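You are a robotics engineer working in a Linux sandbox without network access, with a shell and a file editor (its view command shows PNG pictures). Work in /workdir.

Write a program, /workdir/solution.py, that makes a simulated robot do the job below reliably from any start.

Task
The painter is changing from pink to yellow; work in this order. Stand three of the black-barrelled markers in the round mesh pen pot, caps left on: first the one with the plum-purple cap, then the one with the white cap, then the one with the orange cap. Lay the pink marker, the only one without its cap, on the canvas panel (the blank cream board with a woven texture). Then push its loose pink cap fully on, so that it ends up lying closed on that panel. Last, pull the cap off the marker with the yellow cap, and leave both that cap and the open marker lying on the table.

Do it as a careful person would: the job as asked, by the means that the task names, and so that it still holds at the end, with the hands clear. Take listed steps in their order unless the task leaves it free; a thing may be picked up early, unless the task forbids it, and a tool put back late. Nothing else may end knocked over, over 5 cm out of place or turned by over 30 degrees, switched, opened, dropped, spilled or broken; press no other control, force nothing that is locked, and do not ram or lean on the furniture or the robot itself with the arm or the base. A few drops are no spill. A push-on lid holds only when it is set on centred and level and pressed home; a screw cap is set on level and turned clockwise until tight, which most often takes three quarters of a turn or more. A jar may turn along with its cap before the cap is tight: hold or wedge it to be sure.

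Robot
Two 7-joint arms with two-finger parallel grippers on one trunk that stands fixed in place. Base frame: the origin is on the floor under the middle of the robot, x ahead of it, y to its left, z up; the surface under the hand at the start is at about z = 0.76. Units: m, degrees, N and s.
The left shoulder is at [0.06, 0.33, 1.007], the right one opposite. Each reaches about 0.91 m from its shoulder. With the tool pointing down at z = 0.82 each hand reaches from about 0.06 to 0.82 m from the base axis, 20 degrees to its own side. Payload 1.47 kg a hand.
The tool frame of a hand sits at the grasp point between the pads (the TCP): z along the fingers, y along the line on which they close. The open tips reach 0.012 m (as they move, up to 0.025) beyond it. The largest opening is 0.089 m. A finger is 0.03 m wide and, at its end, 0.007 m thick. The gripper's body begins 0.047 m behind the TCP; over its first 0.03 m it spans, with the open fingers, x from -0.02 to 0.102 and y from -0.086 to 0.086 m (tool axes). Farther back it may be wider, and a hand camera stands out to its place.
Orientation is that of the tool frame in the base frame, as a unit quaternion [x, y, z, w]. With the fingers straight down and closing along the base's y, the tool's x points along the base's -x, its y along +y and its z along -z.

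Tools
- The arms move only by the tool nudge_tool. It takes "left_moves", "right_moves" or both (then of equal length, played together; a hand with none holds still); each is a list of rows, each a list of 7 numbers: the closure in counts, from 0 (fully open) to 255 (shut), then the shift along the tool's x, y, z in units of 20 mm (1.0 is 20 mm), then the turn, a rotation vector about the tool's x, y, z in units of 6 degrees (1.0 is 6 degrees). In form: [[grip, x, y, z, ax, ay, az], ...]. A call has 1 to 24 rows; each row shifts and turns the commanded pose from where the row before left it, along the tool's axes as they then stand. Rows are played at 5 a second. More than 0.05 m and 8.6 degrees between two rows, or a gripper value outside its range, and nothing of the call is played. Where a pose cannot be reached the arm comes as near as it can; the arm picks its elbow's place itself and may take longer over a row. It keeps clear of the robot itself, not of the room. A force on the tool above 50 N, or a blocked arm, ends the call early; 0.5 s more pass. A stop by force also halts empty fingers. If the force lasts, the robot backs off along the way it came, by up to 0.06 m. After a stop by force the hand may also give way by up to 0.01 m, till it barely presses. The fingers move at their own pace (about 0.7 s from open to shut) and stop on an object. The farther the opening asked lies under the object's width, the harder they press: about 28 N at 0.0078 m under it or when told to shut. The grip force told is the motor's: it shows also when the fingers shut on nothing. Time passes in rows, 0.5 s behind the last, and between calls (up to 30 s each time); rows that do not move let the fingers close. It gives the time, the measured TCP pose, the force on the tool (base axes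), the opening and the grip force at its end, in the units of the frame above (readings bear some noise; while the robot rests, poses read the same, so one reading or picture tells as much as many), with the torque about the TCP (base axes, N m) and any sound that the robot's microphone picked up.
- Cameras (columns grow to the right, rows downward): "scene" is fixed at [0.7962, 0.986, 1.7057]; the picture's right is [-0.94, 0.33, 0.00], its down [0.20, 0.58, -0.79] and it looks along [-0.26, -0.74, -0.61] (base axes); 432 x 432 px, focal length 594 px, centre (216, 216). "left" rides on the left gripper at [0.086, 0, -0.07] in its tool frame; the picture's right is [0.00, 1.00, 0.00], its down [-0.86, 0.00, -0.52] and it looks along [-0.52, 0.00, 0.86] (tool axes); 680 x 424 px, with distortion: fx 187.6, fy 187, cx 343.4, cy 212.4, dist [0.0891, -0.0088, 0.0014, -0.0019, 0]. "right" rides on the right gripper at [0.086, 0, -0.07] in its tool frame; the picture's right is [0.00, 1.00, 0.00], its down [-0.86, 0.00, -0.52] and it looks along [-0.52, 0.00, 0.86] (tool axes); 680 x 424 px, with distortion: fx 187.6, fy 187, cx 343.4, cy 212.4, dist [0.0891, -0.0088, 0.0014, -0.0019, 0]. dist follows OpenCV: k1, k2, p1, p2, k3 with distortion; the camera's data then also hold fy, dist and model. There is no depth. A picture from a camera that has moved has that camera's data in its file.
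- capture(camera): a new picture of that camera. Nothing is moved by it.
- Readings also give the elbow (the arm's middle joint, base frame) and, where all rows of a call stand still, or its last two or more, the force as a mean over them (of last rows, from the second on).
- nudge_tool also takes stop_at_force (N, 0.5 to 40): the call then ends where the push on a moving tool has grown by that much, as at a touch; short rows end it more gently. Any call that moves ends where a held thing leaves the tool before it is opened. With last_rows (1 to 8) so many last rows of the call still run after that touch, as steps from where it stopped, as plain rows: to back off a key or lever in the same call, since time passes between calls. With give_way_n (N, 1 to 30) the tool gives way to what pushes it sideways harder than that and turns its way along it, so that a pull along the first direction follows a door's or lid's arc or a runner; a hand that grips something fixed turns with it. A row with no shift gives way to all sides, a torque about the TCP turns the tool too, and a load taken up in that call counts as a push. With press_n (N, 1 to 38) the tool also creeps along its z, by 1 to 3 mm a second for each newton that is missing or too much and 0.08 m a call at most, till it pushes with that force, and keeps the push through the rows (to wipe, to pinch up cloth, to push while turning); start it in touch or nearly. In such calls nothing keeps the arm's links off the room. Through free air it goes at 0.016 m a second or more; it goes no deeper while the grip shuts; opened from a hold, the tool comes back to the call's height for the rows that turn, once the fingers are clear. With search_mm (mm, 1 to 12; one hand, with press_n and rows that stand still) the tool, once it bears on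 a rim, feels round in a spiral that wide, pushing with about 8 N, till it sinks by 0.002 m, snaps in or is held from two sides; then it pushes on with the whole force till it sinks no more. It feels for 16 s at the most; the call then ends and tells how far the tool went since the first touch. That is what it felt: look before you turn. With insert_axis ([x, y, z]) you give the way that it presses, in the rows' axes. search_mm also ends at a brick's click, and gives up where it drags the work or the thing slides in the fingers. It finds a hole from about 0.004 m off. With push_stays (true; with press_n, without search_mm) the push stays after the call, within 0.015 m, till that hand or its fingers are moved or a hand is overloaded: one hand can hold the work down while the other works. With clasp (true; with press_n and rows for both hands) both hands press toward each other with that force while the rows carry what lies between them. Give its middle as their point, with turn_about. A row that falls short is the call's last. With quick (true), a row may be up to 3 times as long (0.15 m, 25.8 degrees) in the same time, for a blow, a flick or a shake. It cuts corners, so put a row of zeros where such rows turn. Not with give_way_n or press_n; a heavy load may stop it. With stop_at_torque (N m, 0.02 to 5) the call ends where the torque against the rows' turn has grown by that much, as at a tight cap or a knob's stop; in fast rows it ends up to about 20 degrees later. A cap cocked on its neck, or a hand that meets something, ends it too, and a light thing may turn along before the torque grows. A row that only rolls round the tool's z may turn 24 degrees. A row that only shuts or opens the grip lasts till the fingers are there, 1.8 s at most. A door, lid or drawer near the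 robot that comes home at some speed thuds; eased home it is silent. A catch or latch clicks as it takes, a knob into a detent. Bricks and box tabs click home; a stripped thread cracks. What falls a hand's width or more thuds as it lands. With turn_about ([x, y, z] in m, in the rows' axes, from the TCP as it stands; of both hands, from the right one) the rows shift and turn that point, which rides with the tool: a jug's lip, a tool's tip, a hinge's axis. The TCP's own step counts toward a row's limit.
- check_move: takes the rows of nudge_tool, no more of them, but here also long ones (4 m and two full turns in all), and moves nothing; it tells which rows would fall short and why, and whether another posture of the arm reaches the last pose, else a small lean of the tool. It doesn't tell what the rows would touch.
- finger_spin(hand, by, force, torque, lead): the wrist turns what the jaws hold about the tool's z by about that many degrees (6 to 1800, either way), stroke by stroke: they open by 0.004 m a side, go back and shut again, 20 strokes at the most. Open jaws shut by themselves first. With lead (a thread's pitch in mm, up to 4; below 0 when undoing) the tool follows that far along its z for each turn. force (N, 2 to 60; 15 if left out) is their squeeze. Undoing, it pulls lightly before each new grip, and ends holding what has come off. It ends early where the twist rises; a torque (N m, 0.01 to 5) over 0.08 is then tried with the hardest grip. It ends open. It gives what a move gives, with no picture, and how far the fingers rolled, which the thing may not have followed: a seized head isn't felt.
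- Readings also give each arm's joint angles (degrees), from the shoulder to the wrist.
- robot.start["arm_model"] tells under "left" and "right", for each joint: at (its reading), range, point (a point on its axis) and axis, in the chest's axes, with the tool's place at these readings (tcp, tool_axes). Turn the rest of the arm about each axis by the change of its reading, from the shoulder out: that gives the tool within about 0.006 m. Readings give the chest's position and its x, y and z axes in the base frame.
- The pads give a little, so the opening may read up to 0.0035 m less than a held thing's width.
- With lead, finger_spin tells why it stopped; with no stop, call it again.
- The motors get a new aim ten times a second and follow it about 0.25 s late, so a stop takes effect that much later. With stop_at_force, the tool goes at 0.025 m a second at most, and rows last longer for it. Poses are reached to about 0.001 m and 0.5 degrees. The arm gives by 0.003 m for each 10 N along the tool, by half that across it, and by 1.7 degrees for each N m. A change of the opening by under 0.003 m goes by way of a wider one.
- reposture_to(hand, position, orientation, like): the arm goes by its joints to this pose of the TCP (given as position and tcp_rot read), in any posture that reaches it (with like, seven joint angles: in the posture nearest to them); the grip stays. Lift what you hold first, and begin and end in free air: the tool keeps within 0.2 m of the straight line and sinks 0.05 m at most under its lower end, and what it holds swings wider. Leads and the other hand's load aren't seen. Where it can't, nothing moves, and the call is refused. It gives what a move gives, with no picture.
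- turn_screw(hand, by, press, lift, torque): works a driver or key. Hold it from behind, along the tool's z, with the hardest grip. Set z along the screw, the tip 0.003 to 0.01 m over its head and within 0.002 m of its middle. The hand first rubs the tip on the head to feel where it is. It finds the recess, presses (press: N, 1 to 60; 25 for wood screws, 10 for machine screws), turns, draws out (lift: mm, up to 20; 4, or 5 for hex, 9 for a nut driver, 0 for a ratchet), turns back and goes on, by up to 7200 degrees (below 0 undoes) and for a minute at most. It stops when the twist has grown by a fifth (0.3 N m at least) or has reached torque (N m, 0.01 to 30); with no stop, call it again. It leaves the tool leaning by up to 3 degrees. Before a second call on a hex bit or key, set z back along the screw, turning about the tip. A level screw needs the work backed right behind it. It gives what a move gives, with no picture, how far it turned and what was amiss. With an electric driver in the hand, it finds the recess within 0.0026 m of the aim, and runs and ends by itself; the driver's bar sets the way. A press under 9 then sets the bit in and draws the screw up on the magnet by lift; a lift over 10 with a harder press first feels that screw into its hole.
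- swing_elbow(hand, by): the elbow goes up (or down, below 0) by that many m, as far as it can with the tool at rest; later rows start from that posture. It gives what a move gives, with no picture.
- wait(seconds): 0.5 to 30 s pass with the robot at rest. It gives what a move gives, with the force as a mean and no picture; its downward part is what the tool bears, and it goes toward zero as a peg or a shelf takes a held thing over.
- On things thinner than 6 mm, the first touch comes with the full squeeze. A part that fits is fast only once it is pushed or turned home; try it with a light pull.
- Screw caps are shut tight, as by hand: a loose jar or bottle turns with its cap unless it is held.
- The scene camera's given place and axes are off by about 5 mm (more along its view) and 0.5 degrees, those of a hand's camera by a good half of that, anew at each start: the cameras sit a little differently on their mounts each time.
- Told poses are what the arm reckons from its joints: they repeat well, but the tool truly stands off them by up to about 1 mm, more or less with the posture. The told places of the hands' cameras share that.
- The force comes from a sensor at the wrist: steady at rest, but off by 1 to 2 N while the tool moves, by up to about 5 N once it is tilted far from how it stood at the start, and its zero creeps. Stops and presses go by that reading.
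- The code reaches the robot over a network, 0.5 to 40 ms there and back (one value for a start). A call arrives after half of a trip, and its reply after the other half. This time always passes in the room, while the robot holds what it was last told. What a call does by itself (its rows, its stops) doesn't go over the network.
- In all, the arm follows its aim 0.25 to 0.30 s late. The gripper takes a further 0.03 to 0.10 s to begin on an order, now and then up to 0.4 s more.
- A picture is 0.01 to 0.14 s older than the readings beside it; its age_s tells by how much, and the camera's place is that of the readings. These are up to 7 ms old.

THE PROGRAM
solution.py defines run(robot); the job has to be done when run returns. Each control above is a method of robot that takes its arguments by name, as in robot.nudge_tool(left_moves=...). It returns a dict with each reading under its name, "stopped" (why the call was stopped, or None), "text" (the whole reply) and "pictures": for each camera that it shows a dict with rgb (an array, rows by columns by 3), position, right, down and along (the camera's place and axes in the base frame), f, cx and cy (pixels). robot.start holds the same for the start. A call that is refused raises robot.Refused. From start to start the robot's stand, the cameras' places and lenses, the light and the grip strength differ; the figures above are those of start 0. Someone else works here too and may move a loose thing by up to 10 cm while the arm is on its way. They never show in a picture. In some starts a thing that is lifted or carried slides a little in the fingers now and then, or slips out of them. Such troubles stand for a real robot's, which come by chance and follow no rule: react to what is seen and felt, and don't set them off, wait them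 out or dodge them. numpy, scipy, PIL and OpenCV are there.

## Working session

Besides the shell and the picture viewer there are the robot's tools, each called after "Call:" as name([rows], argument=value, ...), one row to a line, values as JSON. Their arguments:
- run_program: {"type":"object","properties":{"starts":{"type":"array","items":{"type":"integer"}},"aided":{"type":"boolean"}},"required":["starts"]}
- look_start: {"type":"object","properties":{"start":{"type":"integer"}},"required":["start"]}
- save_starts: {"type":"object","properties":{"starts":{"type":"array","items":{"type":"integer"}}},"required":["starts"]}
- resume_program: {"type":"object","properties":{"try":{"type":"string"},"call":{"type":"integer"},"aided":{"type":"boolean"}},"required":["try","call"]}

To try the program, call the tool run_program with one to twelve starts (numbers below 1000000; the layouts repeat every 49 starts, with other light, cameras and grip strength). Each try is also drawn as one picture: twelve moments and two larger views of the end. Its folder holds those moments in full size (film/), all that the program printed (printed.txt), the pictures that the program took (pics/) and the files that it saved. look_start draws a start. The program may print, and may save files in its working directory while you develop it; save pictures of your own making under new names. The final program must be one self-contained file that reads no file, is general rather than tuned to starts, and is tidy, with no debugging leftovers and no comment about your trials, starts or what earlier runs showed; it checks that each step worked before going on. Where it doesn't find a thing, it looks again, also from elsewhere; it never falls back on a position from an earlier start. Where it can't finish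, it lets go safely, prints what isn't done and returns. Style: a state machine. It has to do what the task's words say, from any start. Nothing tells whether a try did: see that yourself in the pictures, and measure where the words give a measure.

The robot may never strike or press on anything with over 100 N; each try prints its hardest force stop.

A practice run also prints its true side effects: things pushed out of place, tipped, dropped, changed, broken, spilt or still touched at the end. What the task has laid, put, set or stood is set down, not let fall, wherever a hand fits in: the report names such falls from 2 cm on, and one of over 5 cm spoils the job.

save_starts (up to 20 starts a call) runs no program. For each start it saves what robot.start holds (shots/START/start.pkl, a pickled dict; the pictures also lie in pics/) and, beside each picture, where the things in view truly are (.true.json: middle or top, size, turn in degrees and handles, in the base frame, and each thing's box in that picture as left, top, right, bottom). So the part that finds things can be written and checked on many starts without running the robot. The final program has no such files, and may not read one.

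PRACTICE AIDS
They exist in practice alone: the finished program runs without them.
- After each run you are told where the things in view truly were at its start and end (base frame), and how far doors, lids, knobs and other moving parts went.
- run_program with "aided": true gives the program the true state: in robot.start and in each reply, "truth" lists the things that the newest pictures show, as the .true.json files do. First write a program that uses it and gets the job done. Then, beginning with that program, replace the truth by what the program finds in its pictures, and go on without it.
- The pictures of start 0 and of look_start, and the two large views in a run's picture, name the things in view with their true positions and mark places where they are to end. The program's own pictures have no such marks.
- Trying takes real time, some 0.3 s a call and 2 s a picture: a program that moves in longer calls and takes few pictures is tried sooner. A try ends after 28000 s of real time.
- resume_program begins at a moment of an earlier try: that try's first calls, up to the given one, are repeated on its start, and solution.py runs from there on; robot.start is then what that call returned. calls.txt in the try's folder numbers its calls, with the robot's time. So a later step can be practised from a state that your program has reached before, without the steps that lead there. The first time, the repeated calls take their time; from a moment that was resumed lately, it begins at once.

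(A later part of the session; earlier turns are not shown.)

View /tmp/a.png

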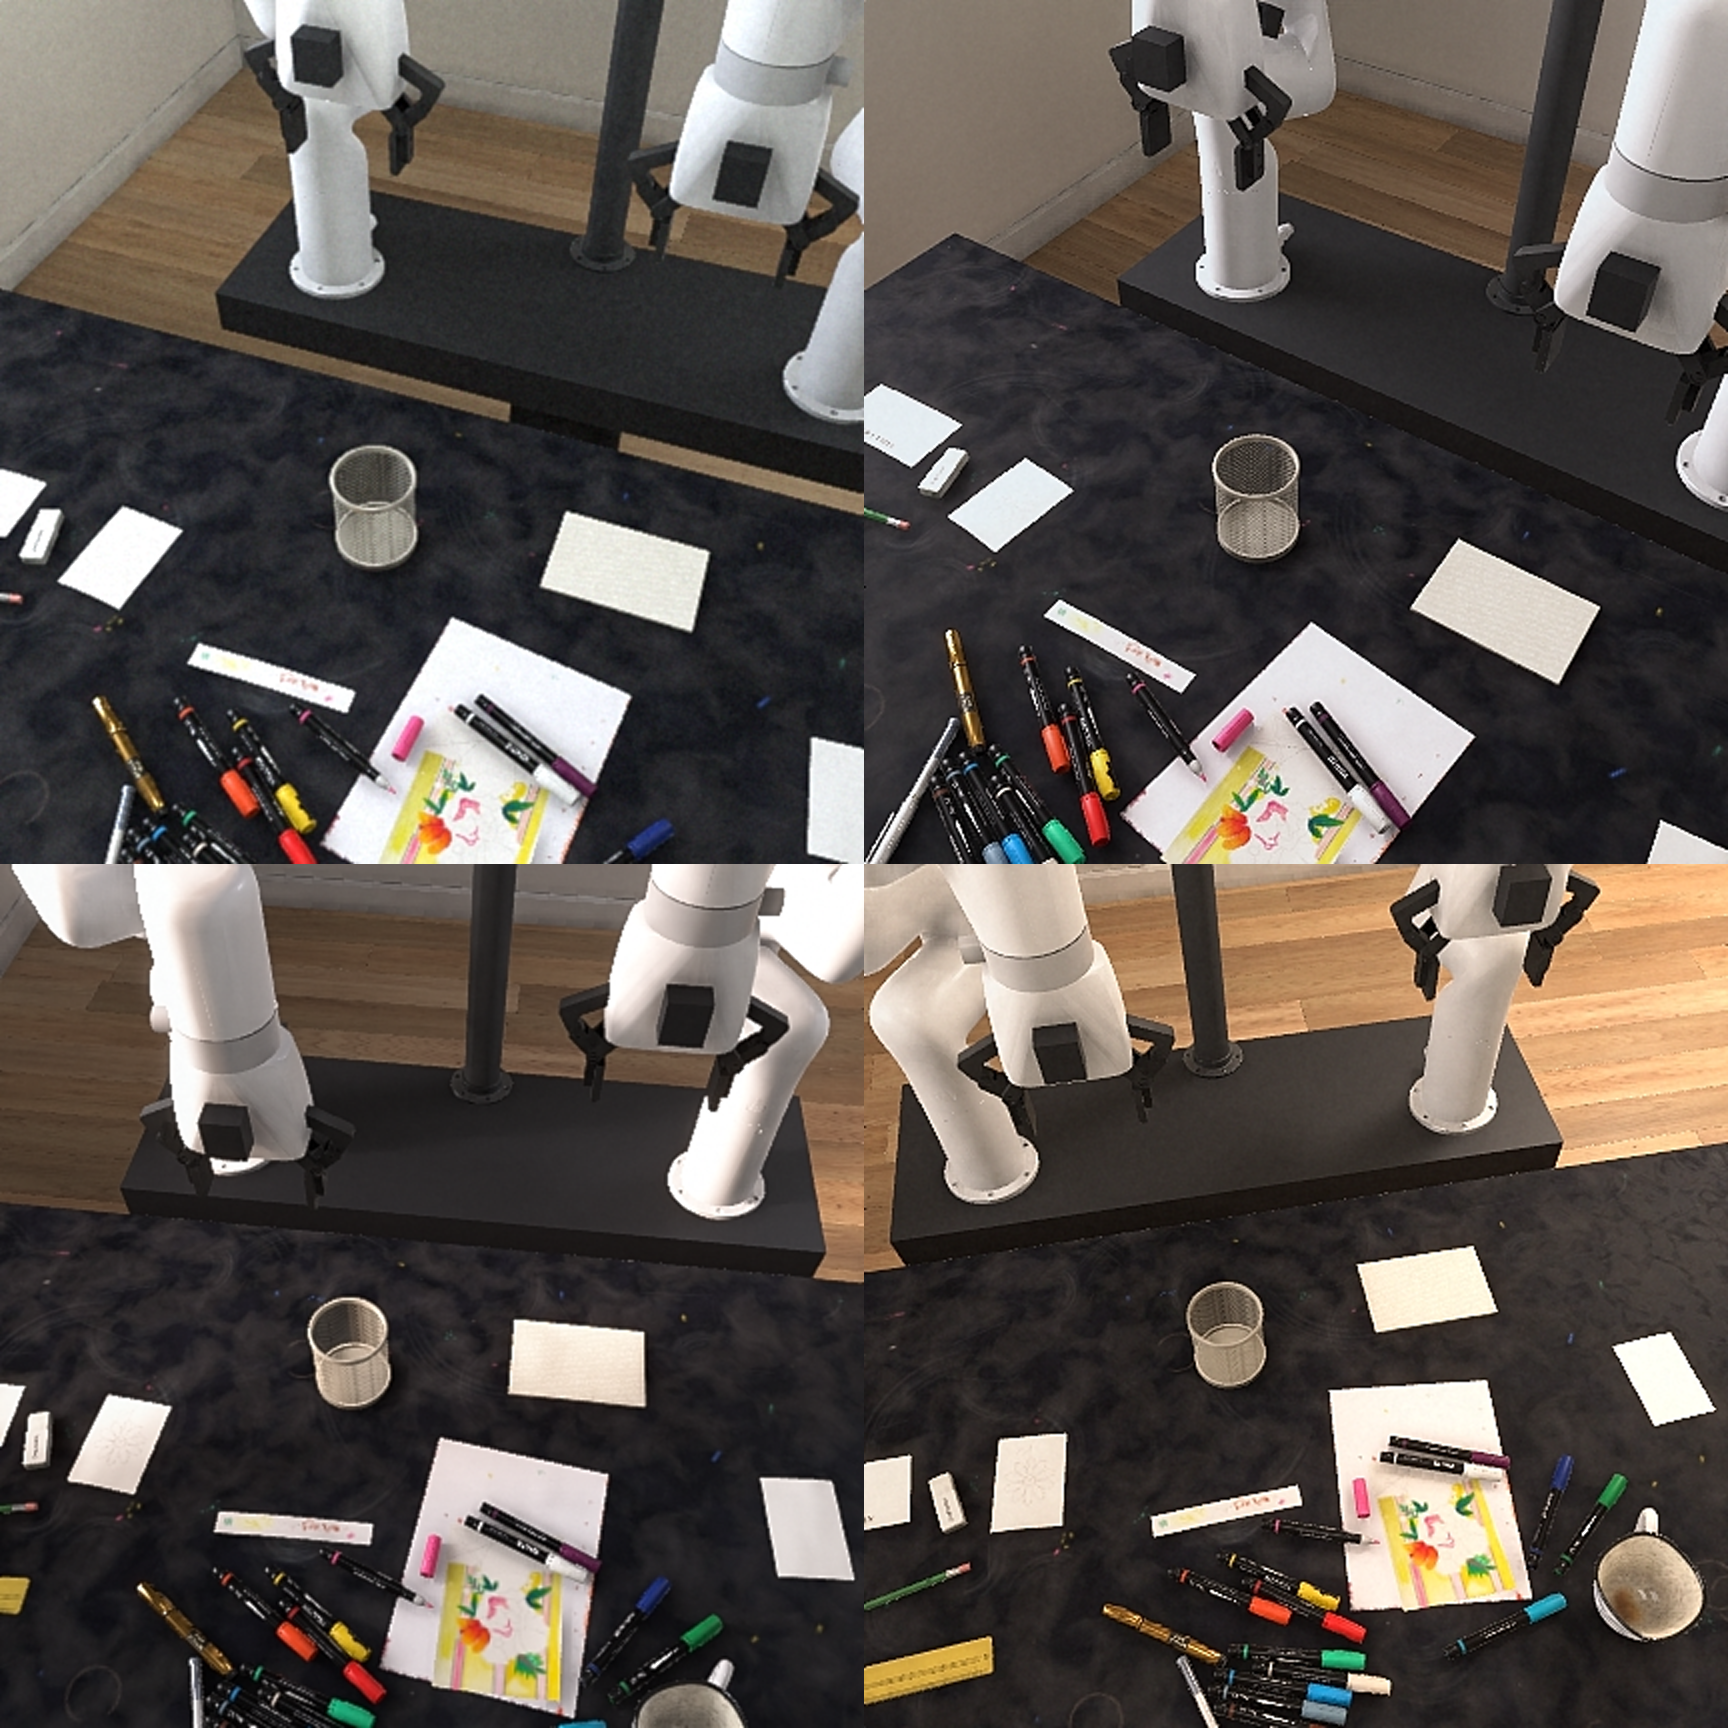

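```bash
mkdir -p /workdir/dev && cd /workdir && cat > dev/base.py <<'E'
import math, pickle, time
import numpy as np, cv2
from scipy.spatial.transform import Rotation as Rot

def down(yaw, lean=0.0):
    """Tool pointing down; yaw (deg) is the direction of tool -x; lean tips the tool z toward tool -x."""
    return Rot.from_euler('z', yaw, degrees=True) * Rot.from_quat([0, 1, 0, 0]) * Rot.from_euler('y', -lean, degrees=True)

class Bot:
    def __init__(s, robot):
        s.r = robot; s.last = robot.start; s.grip = {'left': 0, 'right': 0}; s.log = []
    def pose(s, h):
        return np.array(s.last[h + '_position']), Rot.from_quat(s.last[h + '_tcp_rot'])
    def rows(s, h, p1, R1, n):
        p0, R0 = s.pose(h)
        rv = (R0.inv() * R1).as_rotvec()
        out = []; R = R0
        for i in range(n):
            d = R.inv().apply((np.array(p1) - p0) / n)
            out.append([s.grip[h], *map(float, d / .02), *map(float, np.degrees(rv) / n / 6)])
            R = R * Rot.from_rotvec(rv / n)
        return out
    def go(s, step=.04, **kw):
        t = {h: kw.pop(h) for h in ('left', 'right') if h in kw}
        n = 1
        for h, (p1, R1) in t.items():
            p0, R0 = s.pose(h)
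            n = max(n, math.ceil(np.linalg.norm(p1 - p0) / step), math.ceil(math.degrees((R0.inv() * R1).magnitude()) / 8))
        rows = {h: s.rows(h, *t[h], n) for h in t}
        for i in range(0, n, 24):
            s.last = s.r.nudge_tool(**{h + '_moves': rows[h][i:i + 24] for h in t}, **kw)
            if s.last['stopped']: print('stopped', s.last['stopped']); break
        return s.last
    def setgrip(s, h, g):
        s.grip[h] = g
        s.last = s.r.nudge_tool(**{h + '_moves': [[g, 0, 0, 0, 0, 0, 0]]})
        return s.last
    def cap(s, cam, tag=''):
        r = s.r.capture(camera=cam)
        s.log.append((tag, cam, r))
        return r
    def save(s, name='log.pkl'):
        pickle.dump(s.log, open(name, 'wb'))
E
cat > dev/e1.py <<'E'
def run(robot):
    b = Bot(robot)
    print(robot.start.keys())
    r = b.go(left=([.55, .16, .98], down(0)), right=([.45, -.3, 1.05], down(0)))
    print(r['text']); print(r.keys(), r['pictures'].keys() if 'pictures' in r else None)
    r = b.cap('left', 'high'); print(r['text']); print(r.keys())
    r = b.go(left=([.70, .12, .90], down(0))); print(r['text'])
    b.cap('left', 'mid')
    r = b.go(left=([.665, .21, .83], down(68))); print(r['text'])
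    b.cap('left', 'plum')
    b.cap('scene', 'plum')
    for g in (64, 128, 160, 192, 208, 224, 240, 255):
        r = b.setgrip('left', g); print(g, r['left_opening'], r['left_grip_force'], r['time_s'], r['left_position'])
        if g in (128, 208, 255): b.cap('left', 'g%d' % g)
    b.cap('scene', 'shut')
    b.setgrip('left', 0)
    r = b.go(left=([.45, .3, 1.05], down(0)))
    r = b.go(right=([.76, -.06, .88], down(0))); print(r['text'])
    b.cap('right', 'or')
    r = b.go(right=([.76, -.02, .83], down(57))); print(r['text'])
    b.cap('right', 'or2')
    r = b.go(right=([.55, -.05, .96], down(0))); print(r['text'])
    b.cap('right', 'pot')
    b.save()
E
cat dev/base.py dev/e1.py > solution.py
```

```text
(no output)
```

Call:
run_program(starts=[0], aided=true)

```text
start 0: the program ran to its end; ended at 25 s after 27 calls; force stops 0; side effects: none; picture: runs/003_start0/film.png
truly, at the start (base frame, m): plum paint marker middle [0.644, 0.162, 0.767], turned -125.0 degrees; pen pot middle [0.48, -0.05, 0.809], turned -90.0 degrees; white paint marker middle [0.658, 0.149, 0.768], turned -155.0 degrees; orange paint marker middle [0.748, -0.094, 0.767], turned -123.0 degrees; pink paint marker middle [0.706, 0.011, 0.766], turned -110.0 degrees; small canvas panel middle [0.43, 0.2, 0.762], turned -90.0 degrees; yellow paint marker middle [0.743, -0.044, 0.767], turned -123.0 degrees; painting table top [0.72, 0.1, 0.76], turned -90.0 degrees; daisy sketch card middle [0.59, -0.285, 0.762], its own corners [[0.541, -0.244, 0.76], [0.534, -0.317, 0.76], [0.639, -0.326, 0.76], [0.645, -0.253, 0.76]], 100% lying open; paper test strip middle [0.662, -0.081, 0.761], its own corners [[0.649, -0.002, 0.76], [0.654, -0.16, 0.76], [0.676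, -0.16, 0.76], [0.67, -0.002, 0.76]], 100% lying open
truly, at the end (base frame, m): plum paint marker middle [0.644, 0.162, 0.767], turned -125.0 degrees; pen pot middle [0.48, -0.05, 0.809], turned -90.0 degrees; white paint marker middle [0.658, 0.149, 0.768], turned -155.0 degrees; orange paint marker middle [0.748, -0.094, 0.767], turned -123.0 degrees; pink paint marker middle [0.706, 0.011, 0.766], turned -110.0 degrees; small canvas panel middle [0.43, 0.2, 0.762], turned -90.0 degrees; yellow paint marker middle [0.743, -0.044, 0.767], turned -123.0 degrees; painting table top [0.72, 0.1, 0.76], turned -90.0 degrees; paper test strip middle [0.662, -0.081, 0.761], its own corners [[0.649, -0.002, 0.76], [0.654, -0.16, 0.76], [0.676, -0.16, 0.76], [0.67, -0.002, 0.76]], 100% lying open; pink marker cap middle [0.678, 0.061, 0.768], turned 147.0 degrees; red paint marker middle [0.775, -0.025, 0.767], turned -126.0 degrees; stained backing sheet middle [0.676, 0.13, 0.76], its own corners [[0.566, 0.235, 0.76], [0.544, 0.055, 0.761], [0.787, 0.025, 0.761], [0.809, 0.205, 0.76]], 100% lying open; orange marker cap middle [0.774, -0.053, 0.767], turned -123.0 degrees; yellow marker cap middle [0.77, -0.004, 0.767], turned -123.0 degrees; daisy sketch card middle [0.59, -0.285, 0.762], its own corners [[0.541, -0.244, 0.76], [0.534, -0.317, 0.76], [0.639, -0.326, 0.76], [0.645, -0.253, 0.76]], 100% lying open; gold marker cap middle [0.752, -0.196, 0.768], turned -124.0 degrees
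1, 0.001]
left_ft_force: [0.3, -0.1, 0.2]
left_ft_torque: [0.0, 0.05, 0.0]
left_opening: 0.0888
left_grip_force: 0.1
left_joint angles: [50.8, -23.0, -38.6, 120.5, -14.5, 78.2, -162.5]
left_elbow: [0.0369, 0.41, 1.2929]
right_position: [0.7262, -0.0839, 0.8969]
right_tcp_rot: [-0.001, 1.0, 0.0, 0.0]
right_ft_force: [-0.1, -0.4, 0.1]
right_ft_torque: [0.07, -0.01, -0.01]
right_opening: 0.0888
right_grip_force: 0.1
right_joint angles: [24.4, 68.0, -20.2, 23.4, 18.8, 89.9, -163.6]
right_elbow: [0.3319, -0.227, 1.0711]
right hand out of reach, approached as far as the arm can: row 10 (row 10: the arm is stretched; short by 0.006 m and 0.0 degrees)
right joints allow a turn about the tool's z of: [340.0, -10.0]
chest position: [-0.0001, -0.0001, 1.007]
chest axes: [[1.0, 0.0, 0.0], [0.0, 1.0, 0.0001], [0.0, -0.0001, 1.0]]
time_s: 23.4
left_position: [0.4499, 0.3006, 1.0496]
left_tcp_rot: [0.0, 1.0, 0.001, 0.0]
left_ft_force: [0.3, -0.3, -0.1]
left_ft_torque: [0.03, 0.04, 0.0]
left_opening: 0.0888
left_grip_force: 0.1
left_joint angles: [50.8, -22.9, -38.6, 120.5, -14.5, 78.2, -162.5]
left_elbow: [0.0369, 0.41, 1.2929]
right_position: [0.7259, -0.081, 0.893]
right_tcp_rot: [-0.034, 0.999, 0.0, 0.0]
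right_ft_force: [0.0, -0.3, -0.1]
right_ft_torque: [0.06, 0.01, 0.0]
right_opening: 0.0888
right_grip_force: 0.0
right_joint angles: [24.0, 67.5, -16.3, 24.6, 15.1, 88.7, -166.6]
right_elbow: [0.331, -0.225, 1.0729]
right hand out of reach, approached as far as the arm can: row 1 (row 1: the arm is stretched; short by 0.007 m and 4.0 degrees)
right joints allow a turn about the tool's z of: [340.0, -10.0]
chest position: [-0.0001, -0.0, 1.007]
chest axes: [[1.0, 0.0, 0.0], [0.0, 1.0, 0.0], [0.0, 0.0, 1.0]]
time_s: 25.3
left_position: [0.4499, 0.3006, 1.0496]
left_tcp_rot: [0.0, 1.0, 0.001, 0.0]
left_ft_force: [0.4, 0.0, 0.3]
left_ft_torque: [0.0, 0.07, 0.01]
left_opening: 0.0888
left_grip_force: 0.0
left_joint angles: [50.8, -22.9, -38.6, 120.5, -14.5, 78.2, -162.5]
left_elbow: [0.0369, 0.41, 1.2929]
right_position: [0.5497, -0.0494, 0.9595]
right_tcp_rot: [0.002, 1.0, 0.0, 0.002]
right_ft_force: [-0.1, -0.1, 0.3]
right_ft_torque: [0.03, -0.01, -0.01]
right_opening: 0.0888
right_grip_force: 0.1
right_joint angles: [45.6, 19.3, -18.5, 94.5, 6.4, 67.1, -154.2]
right_elbow: [0.1718, -0.2392, 1.2672]
right joints allow a turn about the tool's z of: [360.0, -20.0]
chest position: [-0.0001, -0.0, 1.007]
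chest axes: [[1.0, -0.0001, 0.0], [0.0001, 1.0, 0.0], [0.0, 0.0, 1.0]]
```

```bash
cd /workdir; ls runs runs/003_start0 runs/003_start0/pics | head -80; cat runs/003_start0/calls.txt | cut -c1-150; grep -v -E "torque|chest|elbow|grip_force|ft_force" runs/003_start0/printed.txt | head -70 | cut -c1-400
```

```text
runs:
003_start0

runs/003_start0:
calls.txt
film
film.png
log.pkl
pics
printed.txt
solution.py

runs/003_start0/pics:
000_left.json
000_left.png
000_right.json
000_right.png
000_scene.json
000_scene.png
002_left.json
002_left.png
004_left.json
004_left.png
007_left.json
007_left.png
008_scene.json
008_scene.png
011_left.json
011_left.png
015_left.json
015_left.png
020_left.json
020_left.png
021_scene.json
021_scene.png
026_right.json
026_right.png
028_right.json
028_right.png
030_right.json
030_right.png
1 2.8 s nudge_tool
2 2.8 s capture
3 4.6 s nudge_tool
4 4.6 s capture
5 7.8 s nudge_tool
6 7.8 s capture
7 7.9 s capture
8 8.9 s nudge_tool
9 9.8 s nudge_tool
10 9.9 s capture
11 10.9 s nudge_tool
12 11.8 s nudge_tool
13 12.8 s nudge_tool
14 12.9 s capture
15 13.8 s nudge_tool
16 14.8 s nudge_tool
17 15.8 s nudge_tool
18 15.8 s capture
19 15.9 s capture
20 17.3 s nudge_tool
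21 19.6 s nudge_tool
22 22.6 s nudge_tool
23 22.6 s capture
24 23.4 s nudge_tool
25 23.4 s capture
26 25.3 s nudge_tool
27 25.3 s capture
time_s: 2.8
left_position: [0.5505, 0.1606, 0.9802]
left_tcp_rot: [0.0, 1.0, 0.0, 0.0]
left_opening: 0.0888
left_joint angles: [45.1, 10.0, -28.1, 103.9, 5.0, 67.4, -164.6]
right_position: [0.45, -0.2993, 1.0497]
right_tcp_rot: [0.002, 1.0, 0.0, 0.0]
right_opening: 0.0888
right_joint angles: [44.9, -21.3, -33.9, 120.5, -12.0, 77.6, -164.4]
left joints allow a turn about the tool's z of: [10.0, -360.0]
right joints allow a turn about the tool's z of: [350.0, -60.0]
taken
dict_keys(['stopped', 'text', 'taken', 'truth', 'pictures'])
time_s: 4.6
left_position: [0.7, 0.1199, 0.8997]
left_tcp_rot: [0.0, 1.0, 0.001, -0.002]
left_opening: 0.0888
left_joint angles: [31.4, 48.4, -24.0, 60.1, 18.3, 75.1, -170.0]
right_position: [0.4501, -0.2992, 1.0496]
right_tcp_rot: [0.002, 1.0, 0.0, 0.001]
right_opening: 0.0888
right_joint angles: [44.9, -21.3, -33.9, 120.6, -12.0, 77.6, -164.4]
left joints allow a turn about the tool's z of: [10.0, -360.0]
time_s: 7.8
left_position: [0.6651, 0.21, 0.8296]
left_tcp_rot: [-0.557, 0.83, -0.002, -0.001]
left_opening: 0.0888
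left_joint angles: [38.4, 42.5, -36.0, 87.7, 27.9, 58.9, -117.3]
right_position: [0.45, -0.2993, 1.0497]
right_tcp_rot: [0.002, 1.0, 0.0, 0.0]
right_opening: 0.0888
right_joint angles: [44.9, -21.3, -33.9, 120.5, -12.0, 77.6, -164.4]
left joints allow a turn about the tool's z of: [100.0, -310.0]
64 0.0667 0.1 8.9 [0.6651, 0.21, 0.8297]
128 0.044 0.0 9.8 [0.665, 0.21, 0.8297]
160 0.0327 0.1 10.9 [0.665, 0.21, 0.8297]
192 0.0219 0.1 11.8 [0.665, 0.21, 0.8297]
208 0.0159 0.0 12.8 [0.6651, 0.21, 0.8297]
224 0.0108 0.1 13.8 [0.665, 0.21, 0.8297]
240 0.0049 0.1 14.8 [0.665, 0.21, 0.8297]
255 0.0 22.3 15.8 [0.665, 0.21, 0.8297]
time_s: 22.6
left_position: [0.4499, 0.3006, 1.0496]
left_tcp_rot: [0.0, 1.0, 0.001, 0.001]
left_opening: 0.0888
left_joint angles: [50.8, -23.0, -38.6, 120.5, -14.5, 78.2, -162.5]
right_position: [0.7262, -0.0839, 0.8969]
right_tcp_rot: [-0.001, 1.0, 0.0, 0.0]
right_opening: 0.0888
right_joint angles: [24.4, 68.0, -20.2, 23.4, 18.8, 89.9, -163.6]
right hand out of reach, approached as far as the arm can: row 10 (row 10: the arm is stretched; short by 0.006 m and 0.0 degrees)
right joints allow a turn about the tool's z of: [340.0, -10.0]
time_s: 23.4
left_position: [0.4499, 0.3006, 1.0496]
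left_tcp_rot: [0.0, 1.0, 0.001, 0.0]
left_opening: 0.0888
left_joint angles: [50.8, -22.9, -38.6, 120.5, -14.5, 78.2, -162.5]
right_position: [0.7259, -0.081, 0.893]
right_tcp_rot: [-0.034, 0.999, 0.0, 0.0]
right_opening: 0.0888
right_joint angles: [24.0, 67.5, -16.3, 24.6, 15.1, 88.7, -166.6]
right hand out of reach, approached as far as the arm can: row 1 (row 1: the arm is stretched; short by 0.007 m and 4.0 degrees)
right joints allow a turn about the tool's z of: [340.0, -10.0]
time_s: 25.3
left_position: [0.4499, 0.3006, 1.0496]
left_tcp_rot: [0.0, 1.0, 0.001, 0.0]
left_opening: 0.0888
left_joint angles: [50.8, -22.9, -38.6, 120.5, -14.5, 78.2, -162.5]
right_position: [0.5497, -0.0494, 0.9595]
right_tcp_rot: [0.002, 1.0, 0.0, 0.002]
```

```bash
cd /workdir; python3 -c "
import cv2,numpy as np
a=[cv2.imread('runs/003_start0/pics/%s.png'%n) for n in ['004_left','007_left','015_left','030_right']]
im=np.vstack([np.hstack(a[:2]),np.hstack(a[2:])])
cv2.imwrite('/tmp/a.png',cv2.resize(im,None,fx=1.4,fy=1.4,interpolation=cv2.INTER_CUBIC))
"
```

```text
(no output)
```

View /tmp/a.png

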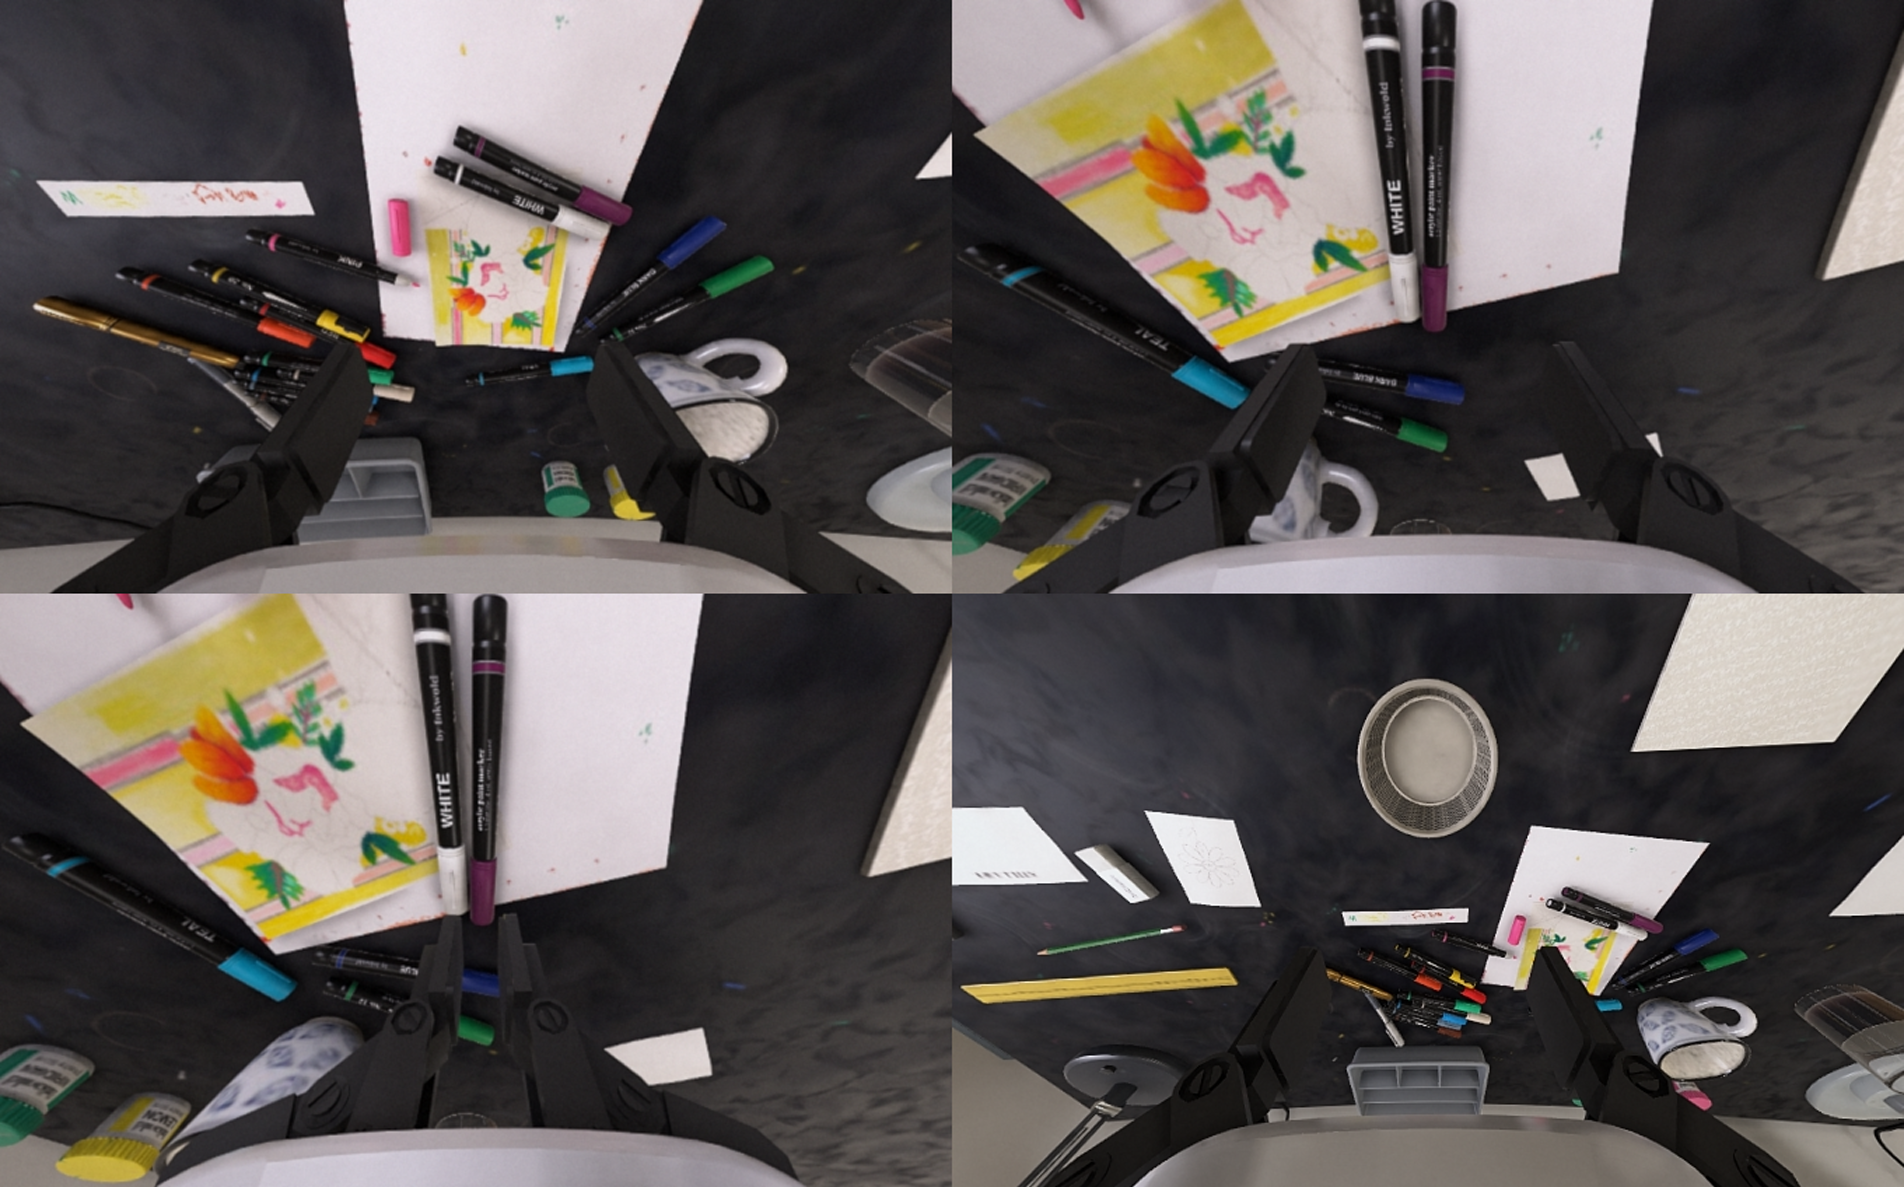

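```bash
cd /workdir && cat > dev/base.py <<'E'
import math, pickle, time
import numpy as np, cv2
from scipy.spatial.transform import Rotation as Rot
SH = {'left': np.array([.06, .33]), 'right': np.array([.06, -.33])}
def rot(yaw, lean=0.0):
    return Rot.from_euler('z', yaw, degrees=True) * Rot.from_quat([0, 1, 0, 0]) * Rot.from_euler('y', lean, degrees=True)
def azim(h, p): 
    d = np.array(p[:2]) - SH[h]; return math.degrees(math.atan2(d[1], d[0]))
def counts(w): return float(np.clip(255 * (1 - w / .0888), 0, 255))
class Bot:
    def __init__(s, robot):
        s.r = robot; s.last = robot.start; s.grip = {'left': 0, 'right': 0}; s.log = []
    def pose(s, h):
        return np.array(s.last[h + '_position']), Rot.from_quat(s.last[h + '_tcp_rot'])
    def ang(s, h):
        p, R = s.pose(h); m = R.as_matrix()
        yaw = math.degrees(math.atan2(-m[0, 1], m[1, 1])); lean = math.degrees(math.atan2(m[2, 0], -m[2, 2]))
        return yaw, lean
    def path(s, h, p1, yaw1, lean1):
        p0, R0 = s.pose(h); y0, l0 = s.ang(h)
        a0, a1 = azim(h, p0), azim(h, p1)
        y0 = a0 + (y0 - a0) % 360; y1 = a1 + (yaw1 - a1) % 360
        return p0, np.array(p1, float), y0, y1, l0, lean1
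    def rows(s, h, path, n):
        p0, p1, y0, y1, l0, l1 = path
        p, R = s.pose(h); out = []
        for i in range(1, n + 1):
            t = i / n; q = p0 + t * (p1 - p0); Q = rot(y0 + t * (y1 - y0), l0 + t * (l1 - l0))
            out.append([s.grip[h], *map(float, R.inv().apply(q - p) / .02), *map(float, np.degrees((R.inv() * Q).as_rotvec()) / 6)])
            p, R = q, Q
        return out
    def go(s, step=.04, check=False, **kw):
        t = {h: s.path(h, *kw.pop(h)) for h in ('left', 'right') if h in kw}
        n = 1
        for h, (p0, p1, y0, y1, l0, l1) in t.items():
            n = max(n, math.ceil(np.linalg.norm(p1 - p0) / step), math.ceil(math.hypot(y1 - y0, l1 - l0) / 7.5))
        if check: n = min(n, 24)
        rows = {h: s.rows(h, t[h], n) for h in t}
        if check: return s.r.check_move(**{h + '_moves': rows[h] for h in t})
        for i in range(0, n, 24):
            s.last = s.r.nudge_tool(**{h + '_moves': rows[h][i:i + 24] for h in t}, **kw)
            if s.last['stopped']: print('stopped', s.last['stopped']); break
        for l in s.last['text'].split('\n'):
            if 'reach' in l or 'sound' in l or 'heard' in l: print('  !!', l)
        return s.last
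    def by(s, h, d, **kw):
        return s.go(**{h: (s.pose(h)[0] + d, *s.ang(h))}, **kw)
    def setgrip(s, h, g):
        s.grip[h] = g
        s.last = s.r.nudge_tool(**{h + '_moves': [[g, 0, 0, 0, 0, 0, 0]]})
        return s.last
    def cap(s, cam, tag=''):
        r = s.r.capture(camera=cam)
        s.log.append((tag, cam, dict(r), {k: v for k, v in s.last.items() if k != 'pictures'}))
        return r
    def save(s, name='log.pkl'):
        pickle.dump(s.log, open(name, 'wb'))
    def show(s, h, tag=''):
        r = s.last
        print(tag, h, r['time_s'], r[h + '_position'], np.round(s.ang(h), 1), 'F', r[h + '_ft_force'], 'T', r[h + '_ft_torque'], 'op', r[h + '_opening'], r[h + '_grip_force'], r[h + '_joint angles'])
E
cat > dev/e2.py <<'E'
def run(robot):
    b = Bot(robot)
    r = b.go(right=([.76, -.06, .88], -20, 0), check=True); print({k: v for k, v in r.items() if k != 'truth'})
    r = b.go(right=([.5, -.2, .98], 90, 0), check=True); print({k: v for k, v in r.items() if k != 'truth'})
    b.go(left=([.42, .40, .95], 90, 0), right=([.40, -.25, 1.0], 90, 0)); b.show('left'); b.show('right')
    for w, lean in ((0.0888, 0), (.05, 0), (.03, 0), (.02, 0), (.012, 0), (.012, 20), (.012, 40), (.012, -20)):
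        b.setgrip('right', counts(w))
        b.go(right=([.40, -.25, .795], 90, lean))
        r = b.by('right', [0, 0, -.03], step=.00125, stop_at_force=2); b.show('right', f'touch {w} {lean}')
        if lean == 0 and w == .03: print(r['text'])
        b.last = robot.wait(seconds=.5); b.show('right', '   rest')
        b.by('right', [0, 0, .02])
    b.go(right=([.40, -.25, 1.0], 90, 0))
    b.go(left=([.42, .30, .95], 270, 0))
    b.setgrip('left', counts(.012))
    b.go(left=([.43, .26, .90], 270, 0), right=([.43, -.05, 1.0], 90, 0))
    b.go(right=([.43, .10, .90], 90, 0)); b.show('left'); b.show('right')
    for lean in (0, -10, -20):
        for y in (.14, .16, .18, .20, .22):
            r = b.go(left=([.43, .26, .90], 270, lean), right=([.43, y, .90], 90, lean), check=True); print(lean, y, r['text'][:300])
    b.cap('scene'); b.cap('right')
    b.go(left=([.43, .26, .90], 180, 0), right=([.43, .08, .90], 90, -20))
    b.cap('right'); b.cap('scene')
    b.go(left=([.43, .26, .90], 90, 0), right=([.28, .20, .90], 20, -20))
    b.cap('right')
    b.save()
E
cat dev/base.py dev/e2.py > solution.py
```

```text
(no output)
```

Call:
run_program(starts=[21], aided=true)

```text
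start 21: the program ran to its end; ended at 84 s after 72 calls; force stops 0; side effects: none; picture: runs/004_start21/film.png
truly, at the start (base frame, m): plum paint marker middle [0.644, 0.112, 0.767], turned -125.0 degrees; pen pot middle [0.48, -0.1, 0.809], turned -90.0 degrees; white paint marker middle [0.658, 0.099, 0.768], turned -155.0 degrees; orange paint marker middle [0.748, -0.144, 0.767], turned -123.0 degrees; pink paint marker middle [0.706, -0.039, 0.766], turned -110.0 degrees; small canvas panel middle [0.43, 0.15, 0.762], turned -90.0 degrees; yellow paint marker middle [0.743, -0.094, 0.767], turned -123.0 degrees; painting table top [0.72, 0.05, 0.76], turned -90.0 degrees
truly, at the end (base frame, m): plum paint marker middle [0.644, 0.112, 0.767], turned -125.0 degrees; pen pot middle [0.48, -0.1, 0.809], turned -90.0 degrees; white paint marker middle [0.658, 0.099, 0.768], turned -155.0 degrees; orange paint marker middle [0.748, -0.144, 0.767], turned -123.0 degrees; pink paint marker middle [0.706, -0.039, 0.766], turned -110.0 degrees; small canvas panel middle [0.43, 0.15, 0.762], turned -90.0 degrees; yellow paint marker middle [0.743, -0.094, 0.767], turned -123.0 degrees; painting table top [0.72, 0.05, 0.76], turned -90.0 degrees; blank watercolour card middle [0.6, 0.385, 0.761], its own corners [[0.545, 0.418, 0.76], [0.55, 0.344, 0.76], [0.655, 0.352, 0.76], [0.65, 0.425, 0.76]], 100% lying open; plum marker cap middle [0.663, 0.157, 0.769], turned -126.0 degrees; dark blue marker cap middle [0.692, 0.228, 0.767], turned -37.0 degrees; white marker cap middle [0.675, 0.144, 0.769], turned -155.0 degrees; dark green marker cap middle [0.722, 0.273, 0.767], turned -51.0 degrees; stained backing sheet middle [0.676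, 0.08, 0.76], its own corners [[0.566, 0.185, 0.76], [0.544, 0.005, 0.761], [0.787, -0.025, 0.761], [0.809, 0.155, 0.76]], 100% lying open; dark blue paint marker middle [0.731, 0.199, 0.767], turned -37.0 degrees; dark green paint marker middle [0.752, 0.235, 0.767], turned -51.0 degrees
2, 3.4, 13.3, 146.4, -29.5, 41.9, 135.5]
   rest right 48.1 [0.4002, -0.2502, 0.7891] [90.1 19.9] F [0.5, 0.0, 0.7] T [0.02, 0.08, -0.05] op 0.012 0.1 [8.2, 3.4, 13.3, 146.4, -29.5, 41.9, 135.6]
stopped stopped in row 7 (right hand): the force on the tool changed by as much as was asked; the commanded pose now lies on the row's line, as far along as the tool got
touch 0.012 40 right 52.8 [0.4001, -0.2501, 0.7893] [90. 40.] F [1.0, -0.1, 0.9] T [0.07, 0.14, -0.13] op 0.012 0.1 [15.6, 14.1, 16.4, 136.5, -42.6, 62.5, 153.7]
   rest right 53.8 [0.4001, -0.2502, 0.7893] [90.1 40. ] F [1.2, -0.3, 0.7] T [0.07, 0.16, -0.15] op 0.012 0.0 [15.6, 14.0, 16.4, 136.5, -42.7, 62.5, 153.7]
stopped stopped in row 7 (right hand): the force on the tool changed by as much as was asked; the commanded pose now lies on the row's line, as far along as the tool got
touch 0.012 -20 right 60.0 [0.4005, -0.25, 0.7891] [ 90.2 -20. ] F [-0.1, 0.5, -0.4] T [-0.01, -0.01, 0.01] op 0.012 0.1 [5.6, -0.7, 0.5, 152.9, 39.8, 32.4, 61.1]
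   rest right 61.0 [0.4005, -0.25, 0.7891] [ 90.2 -20. ] F [-0.1, 0.3, -0.7] T [0.01, -0.02, 0.01] op 0.012 0.0 [5.6, -0.7, 0.5, 152.9, 39.8, 32.4, 61.1]
 left 74.5 [0.4301, 0.2606, 0.8994] [-89.8  -0.2] F [-0.1, 0.0, -0.4] T [0.0, -0.01, 0.01] op 0.0124 0.1 [8.4, -12.9, 2.1, 142.4, 0.8, 50.1, 100.0]
 right 74.5 [0.4297, 0.1004, 0.8991] [90.2  0.2] F [0.0, 0.5, -0.1] T [-0.08, -0.01, 0.0] op 0.012 0.0 [22.5, 25.5, 31.6, 98.7, -15.0, 60.3, 149.0]
0 0.14 every row is in reach
0 0.16 every row is in reach
0 0.18 every row is in reach
0 0.2 right hand would fall short: row 3 (row 3: the arm would meet the other arm; short by 0.019 m and 0.0 degrees; no clear posture reaches the last pose from here; it does with the tool turned by [11.0, 11.0, 0.0] degrees about the base axes)
0 0.22 right hand would fall short: row 3 (row 3: the arm would meet the other arm; short by 0.04 m and 0.0 degrees; no clear posture reaches the last pose from here; it does with the tool turned by [11.0, 11.0, 0.0] degrees about the base axes)
-10 0.14 every row is in reach
-10 0.16 every row is in reach
-10 0.18 every row is in reach
-10 0.2 every row is in reach
-10 0.22 every row is in reach
-20 0.14 every row is in reach
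-20 0.16 every row is in reach
-20 0.18 every row is in reach
-20 0.2 every row is in reach
-20 0.22 every row is in reach
  !! right hand out of reach, approached as far as the arm can: row 1 (row 1: the arm would meet the other arm; short by 0.005 m and 7.0 degrees)
```

```bash
cd /workdir; head -3 runs/004_start21/printed.txt | cut -c1-900; grep -E "^touch|rest" runs/004_start21/printed.txt | cut -c1-110; grep -A22 "^touch 0.03" runs/004_start21/printed.txt | tail -8| cut -c1-200;  python3 -c "
import cv2,numpy as np,pickle
L=pickle.load(open('runs/004_start21/log.pkl','rb'))
print(L[0][3].keys())
a=[l[2]['pictures'][l[1]]['rgb'][...,::-1] for l in L]
r=np.hstack([a[2],a[4]])
s=np.hstack([cv2.resize(a[0],(680,680)),cv2.resize(a[3],(680,680))])
cv2.imwrite('/tmp/a.png',np.vstack([r,s]))
"
```

```text
{'stopped': None, 'text': 'right hand would fall short: row 12, 13 (row 12: the arm is stretched; short by 0.011 m and 0.0 degrees; no clear posture reaches the last pose from here; it does with the tool turned by [13.0, -27.0, 0.0] degrees about the base axes)', 'right hand would fall short': 'row 12, 13 (row 12: the arm is stretched; short by 0.011 m and 0.0 degrees; no clear posture reaches the last pose from here; it does with the tool turned by [13.0, -27.0, 0.0] degrees about the base axes)', 'pictures': {}}
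{'stopped': None, 'text': 'every row is in reach', 'every row is in reach': '', 'pictures': {}}
 left 8.5 [0.4195, 0.4, 0.9484] [90.  0.] F [-0.2, 0.3, -0.1] T [-0.04, -0.03, 0.01] op 0.0888 0.1 [30.1, -23.8, -37.6, 138.5, -16.2, 61.9, -87.2]
touch 0.0888 0 right 15.8 [0.4007, -0.2499, 0.773] [89.7  0.2] F [0.1, 0.3, 0.4] T [-0.04, 0.03, 0.0] op 0.088
   rest right 16.8 [0.4007, -0.2499, 0.773] [89.7  0.2] F [0.1, 0.3, 0.1] T [-0.03, 0.03, 0.0] op 0.0888 0.1 [
touch 0.05 0 right 22.5 [0.4002, -0.2491, 0.7831] [90.2  0.2] F [0.0, 0.3, 0.2] T [-0.06, -0.02, -0.01] op 0.0
   rest right 23.5 [0.4003, -0.2491, 0.7831] [90.2  0.2] F [-0.1, 0.2, 0.2] T [-0.04, -0.02, 0.0] op 0.05 0.0 
touch 0.03 0 right 28.7 [0.4006, -0.2501, 0.7852] [90.2  0.2] F [0.2, 0.2, 0.6] T [-0.03, 0.03, 0.0] op 0.03 0
   rest right 29.8 [0.4006, -0.2501, 0.7852] [90.2  0.2] F [0.2, 0.4, 0.2] T [-0.06, 0.04, -0.01] op 0.03 0.1 
touch 0.02 0 right 34.9 [0.4004, -0.2497, 0.7855] [90.1  0.1] F [0.3, 0.3, 0.5] T [-0.04, 0.02, 0.0] op 0.02 0
   rest right 36.0 [0.4002, -0.2497, 0.7855] [90.2  0.2] F [0.2, 0.1, 0.2] T [-0.02, 0.04, 0.0] op 0.02 0.0 [6
touch 0.012 0 right 41.2 [0.4, -0.2502, 0.7856] [90.1  0.3] F [0.0, 0.3, 0.5] T [-0.04, 0.03, 0.0] op 0.012 0.
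   rest right 42.2 [0.4001, -0.2502, 0.7857] [90.1  0.3] F [0.0, 0.4, 0.4] T [-0.05, 0.01, 0.0] op 0.012 0.2 [
touch 0.012 20 right 47.1 [0.4002, -0.2502, 0.7891] [90.1 19.9] F [0.5, 0.0, 0.9] T [0.03, 0.08, -0.05] op 0.0
   rest right 48.1 [0.4002, -0.2502, 0.7891] [90.1 19.9] F [0.5, 0.0, 0.7] T [0.02, 0.08, -0.05] op 0.012 0.1 
touch 0.012 40 right 52.8 [0.4001, -0.2501, 0.7893] [90. 40.] F [1.0, -0.1, 0.9] T [0.07, 0.14, -0.13] op 0.01
   rest right 53.8 [0.4001, -0.2502, 0.7893] [90.1 40. ] F [1.2, -0.3, 0.7] T [0.07, 0.16, -0.15] op 0.012 0.0
touch 0.012 -20 right 60.0 [0.4005, -0.25, 0.7891] [ 90.2 -20. ] F [-0.1, 0.5, -0.4] T [-0.01, -0.01, 0.01] op
   rest right 61.0 [0.4005, -0.25, 0.7891] [ 90.2 -20. ] F [-0.1, 0.3, -0.7] T [0.01, -0.02, 0.01] op 0.012 0.
right_grip_force: 0.0
right_joint angles: [6.5, -0.9, 6.9, 153.6, -0.4, 27.3, 103.6]
right_elbow: [0.1059, -0.318, 1.301]
right joints allow a turn about the tool's z of: [70.0, -280.0]
chest position: [0.0, -0.0001, 1.0071]
chest axes: [[1.0, 0.0, 0.0], [0.0, 1.0, 0.0], [0.0, 0.0, 1.0]]
stopped in row 10 (right hand): the force on the tool changed by as much as was asked; the commanded pose now lies on the row's line, as far along as the tool got
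   rest right 29.8 [0.4006, -0.2501, 0.7852] [90.2  0.2] F [0.2, 0.4, 0.2] T [-0.06, 0.04, -0.01] op 0.03 0.1 [6.5, -0.9, 6.9, 153.6, -0.5, 27.3, 103.6]
dict_keys(['stopped', 'text', 'time_s', 'left_position', 'left_tcp_rot', 'left_ft_force', 'left_ft_torque', 'left_opening', 'left_grip_force', 'left_joint angles', 'left_elbow', 'right_position', 'right_tcp_rot', 'right_ft_force', 'right_ft_torque', 'right_opening', 'right_grip_force', 'right_joint angles', 'right_elbow', "right joints allow a turn about the tool's z of", 'chest position', 'chest axes', 'truth'])
```

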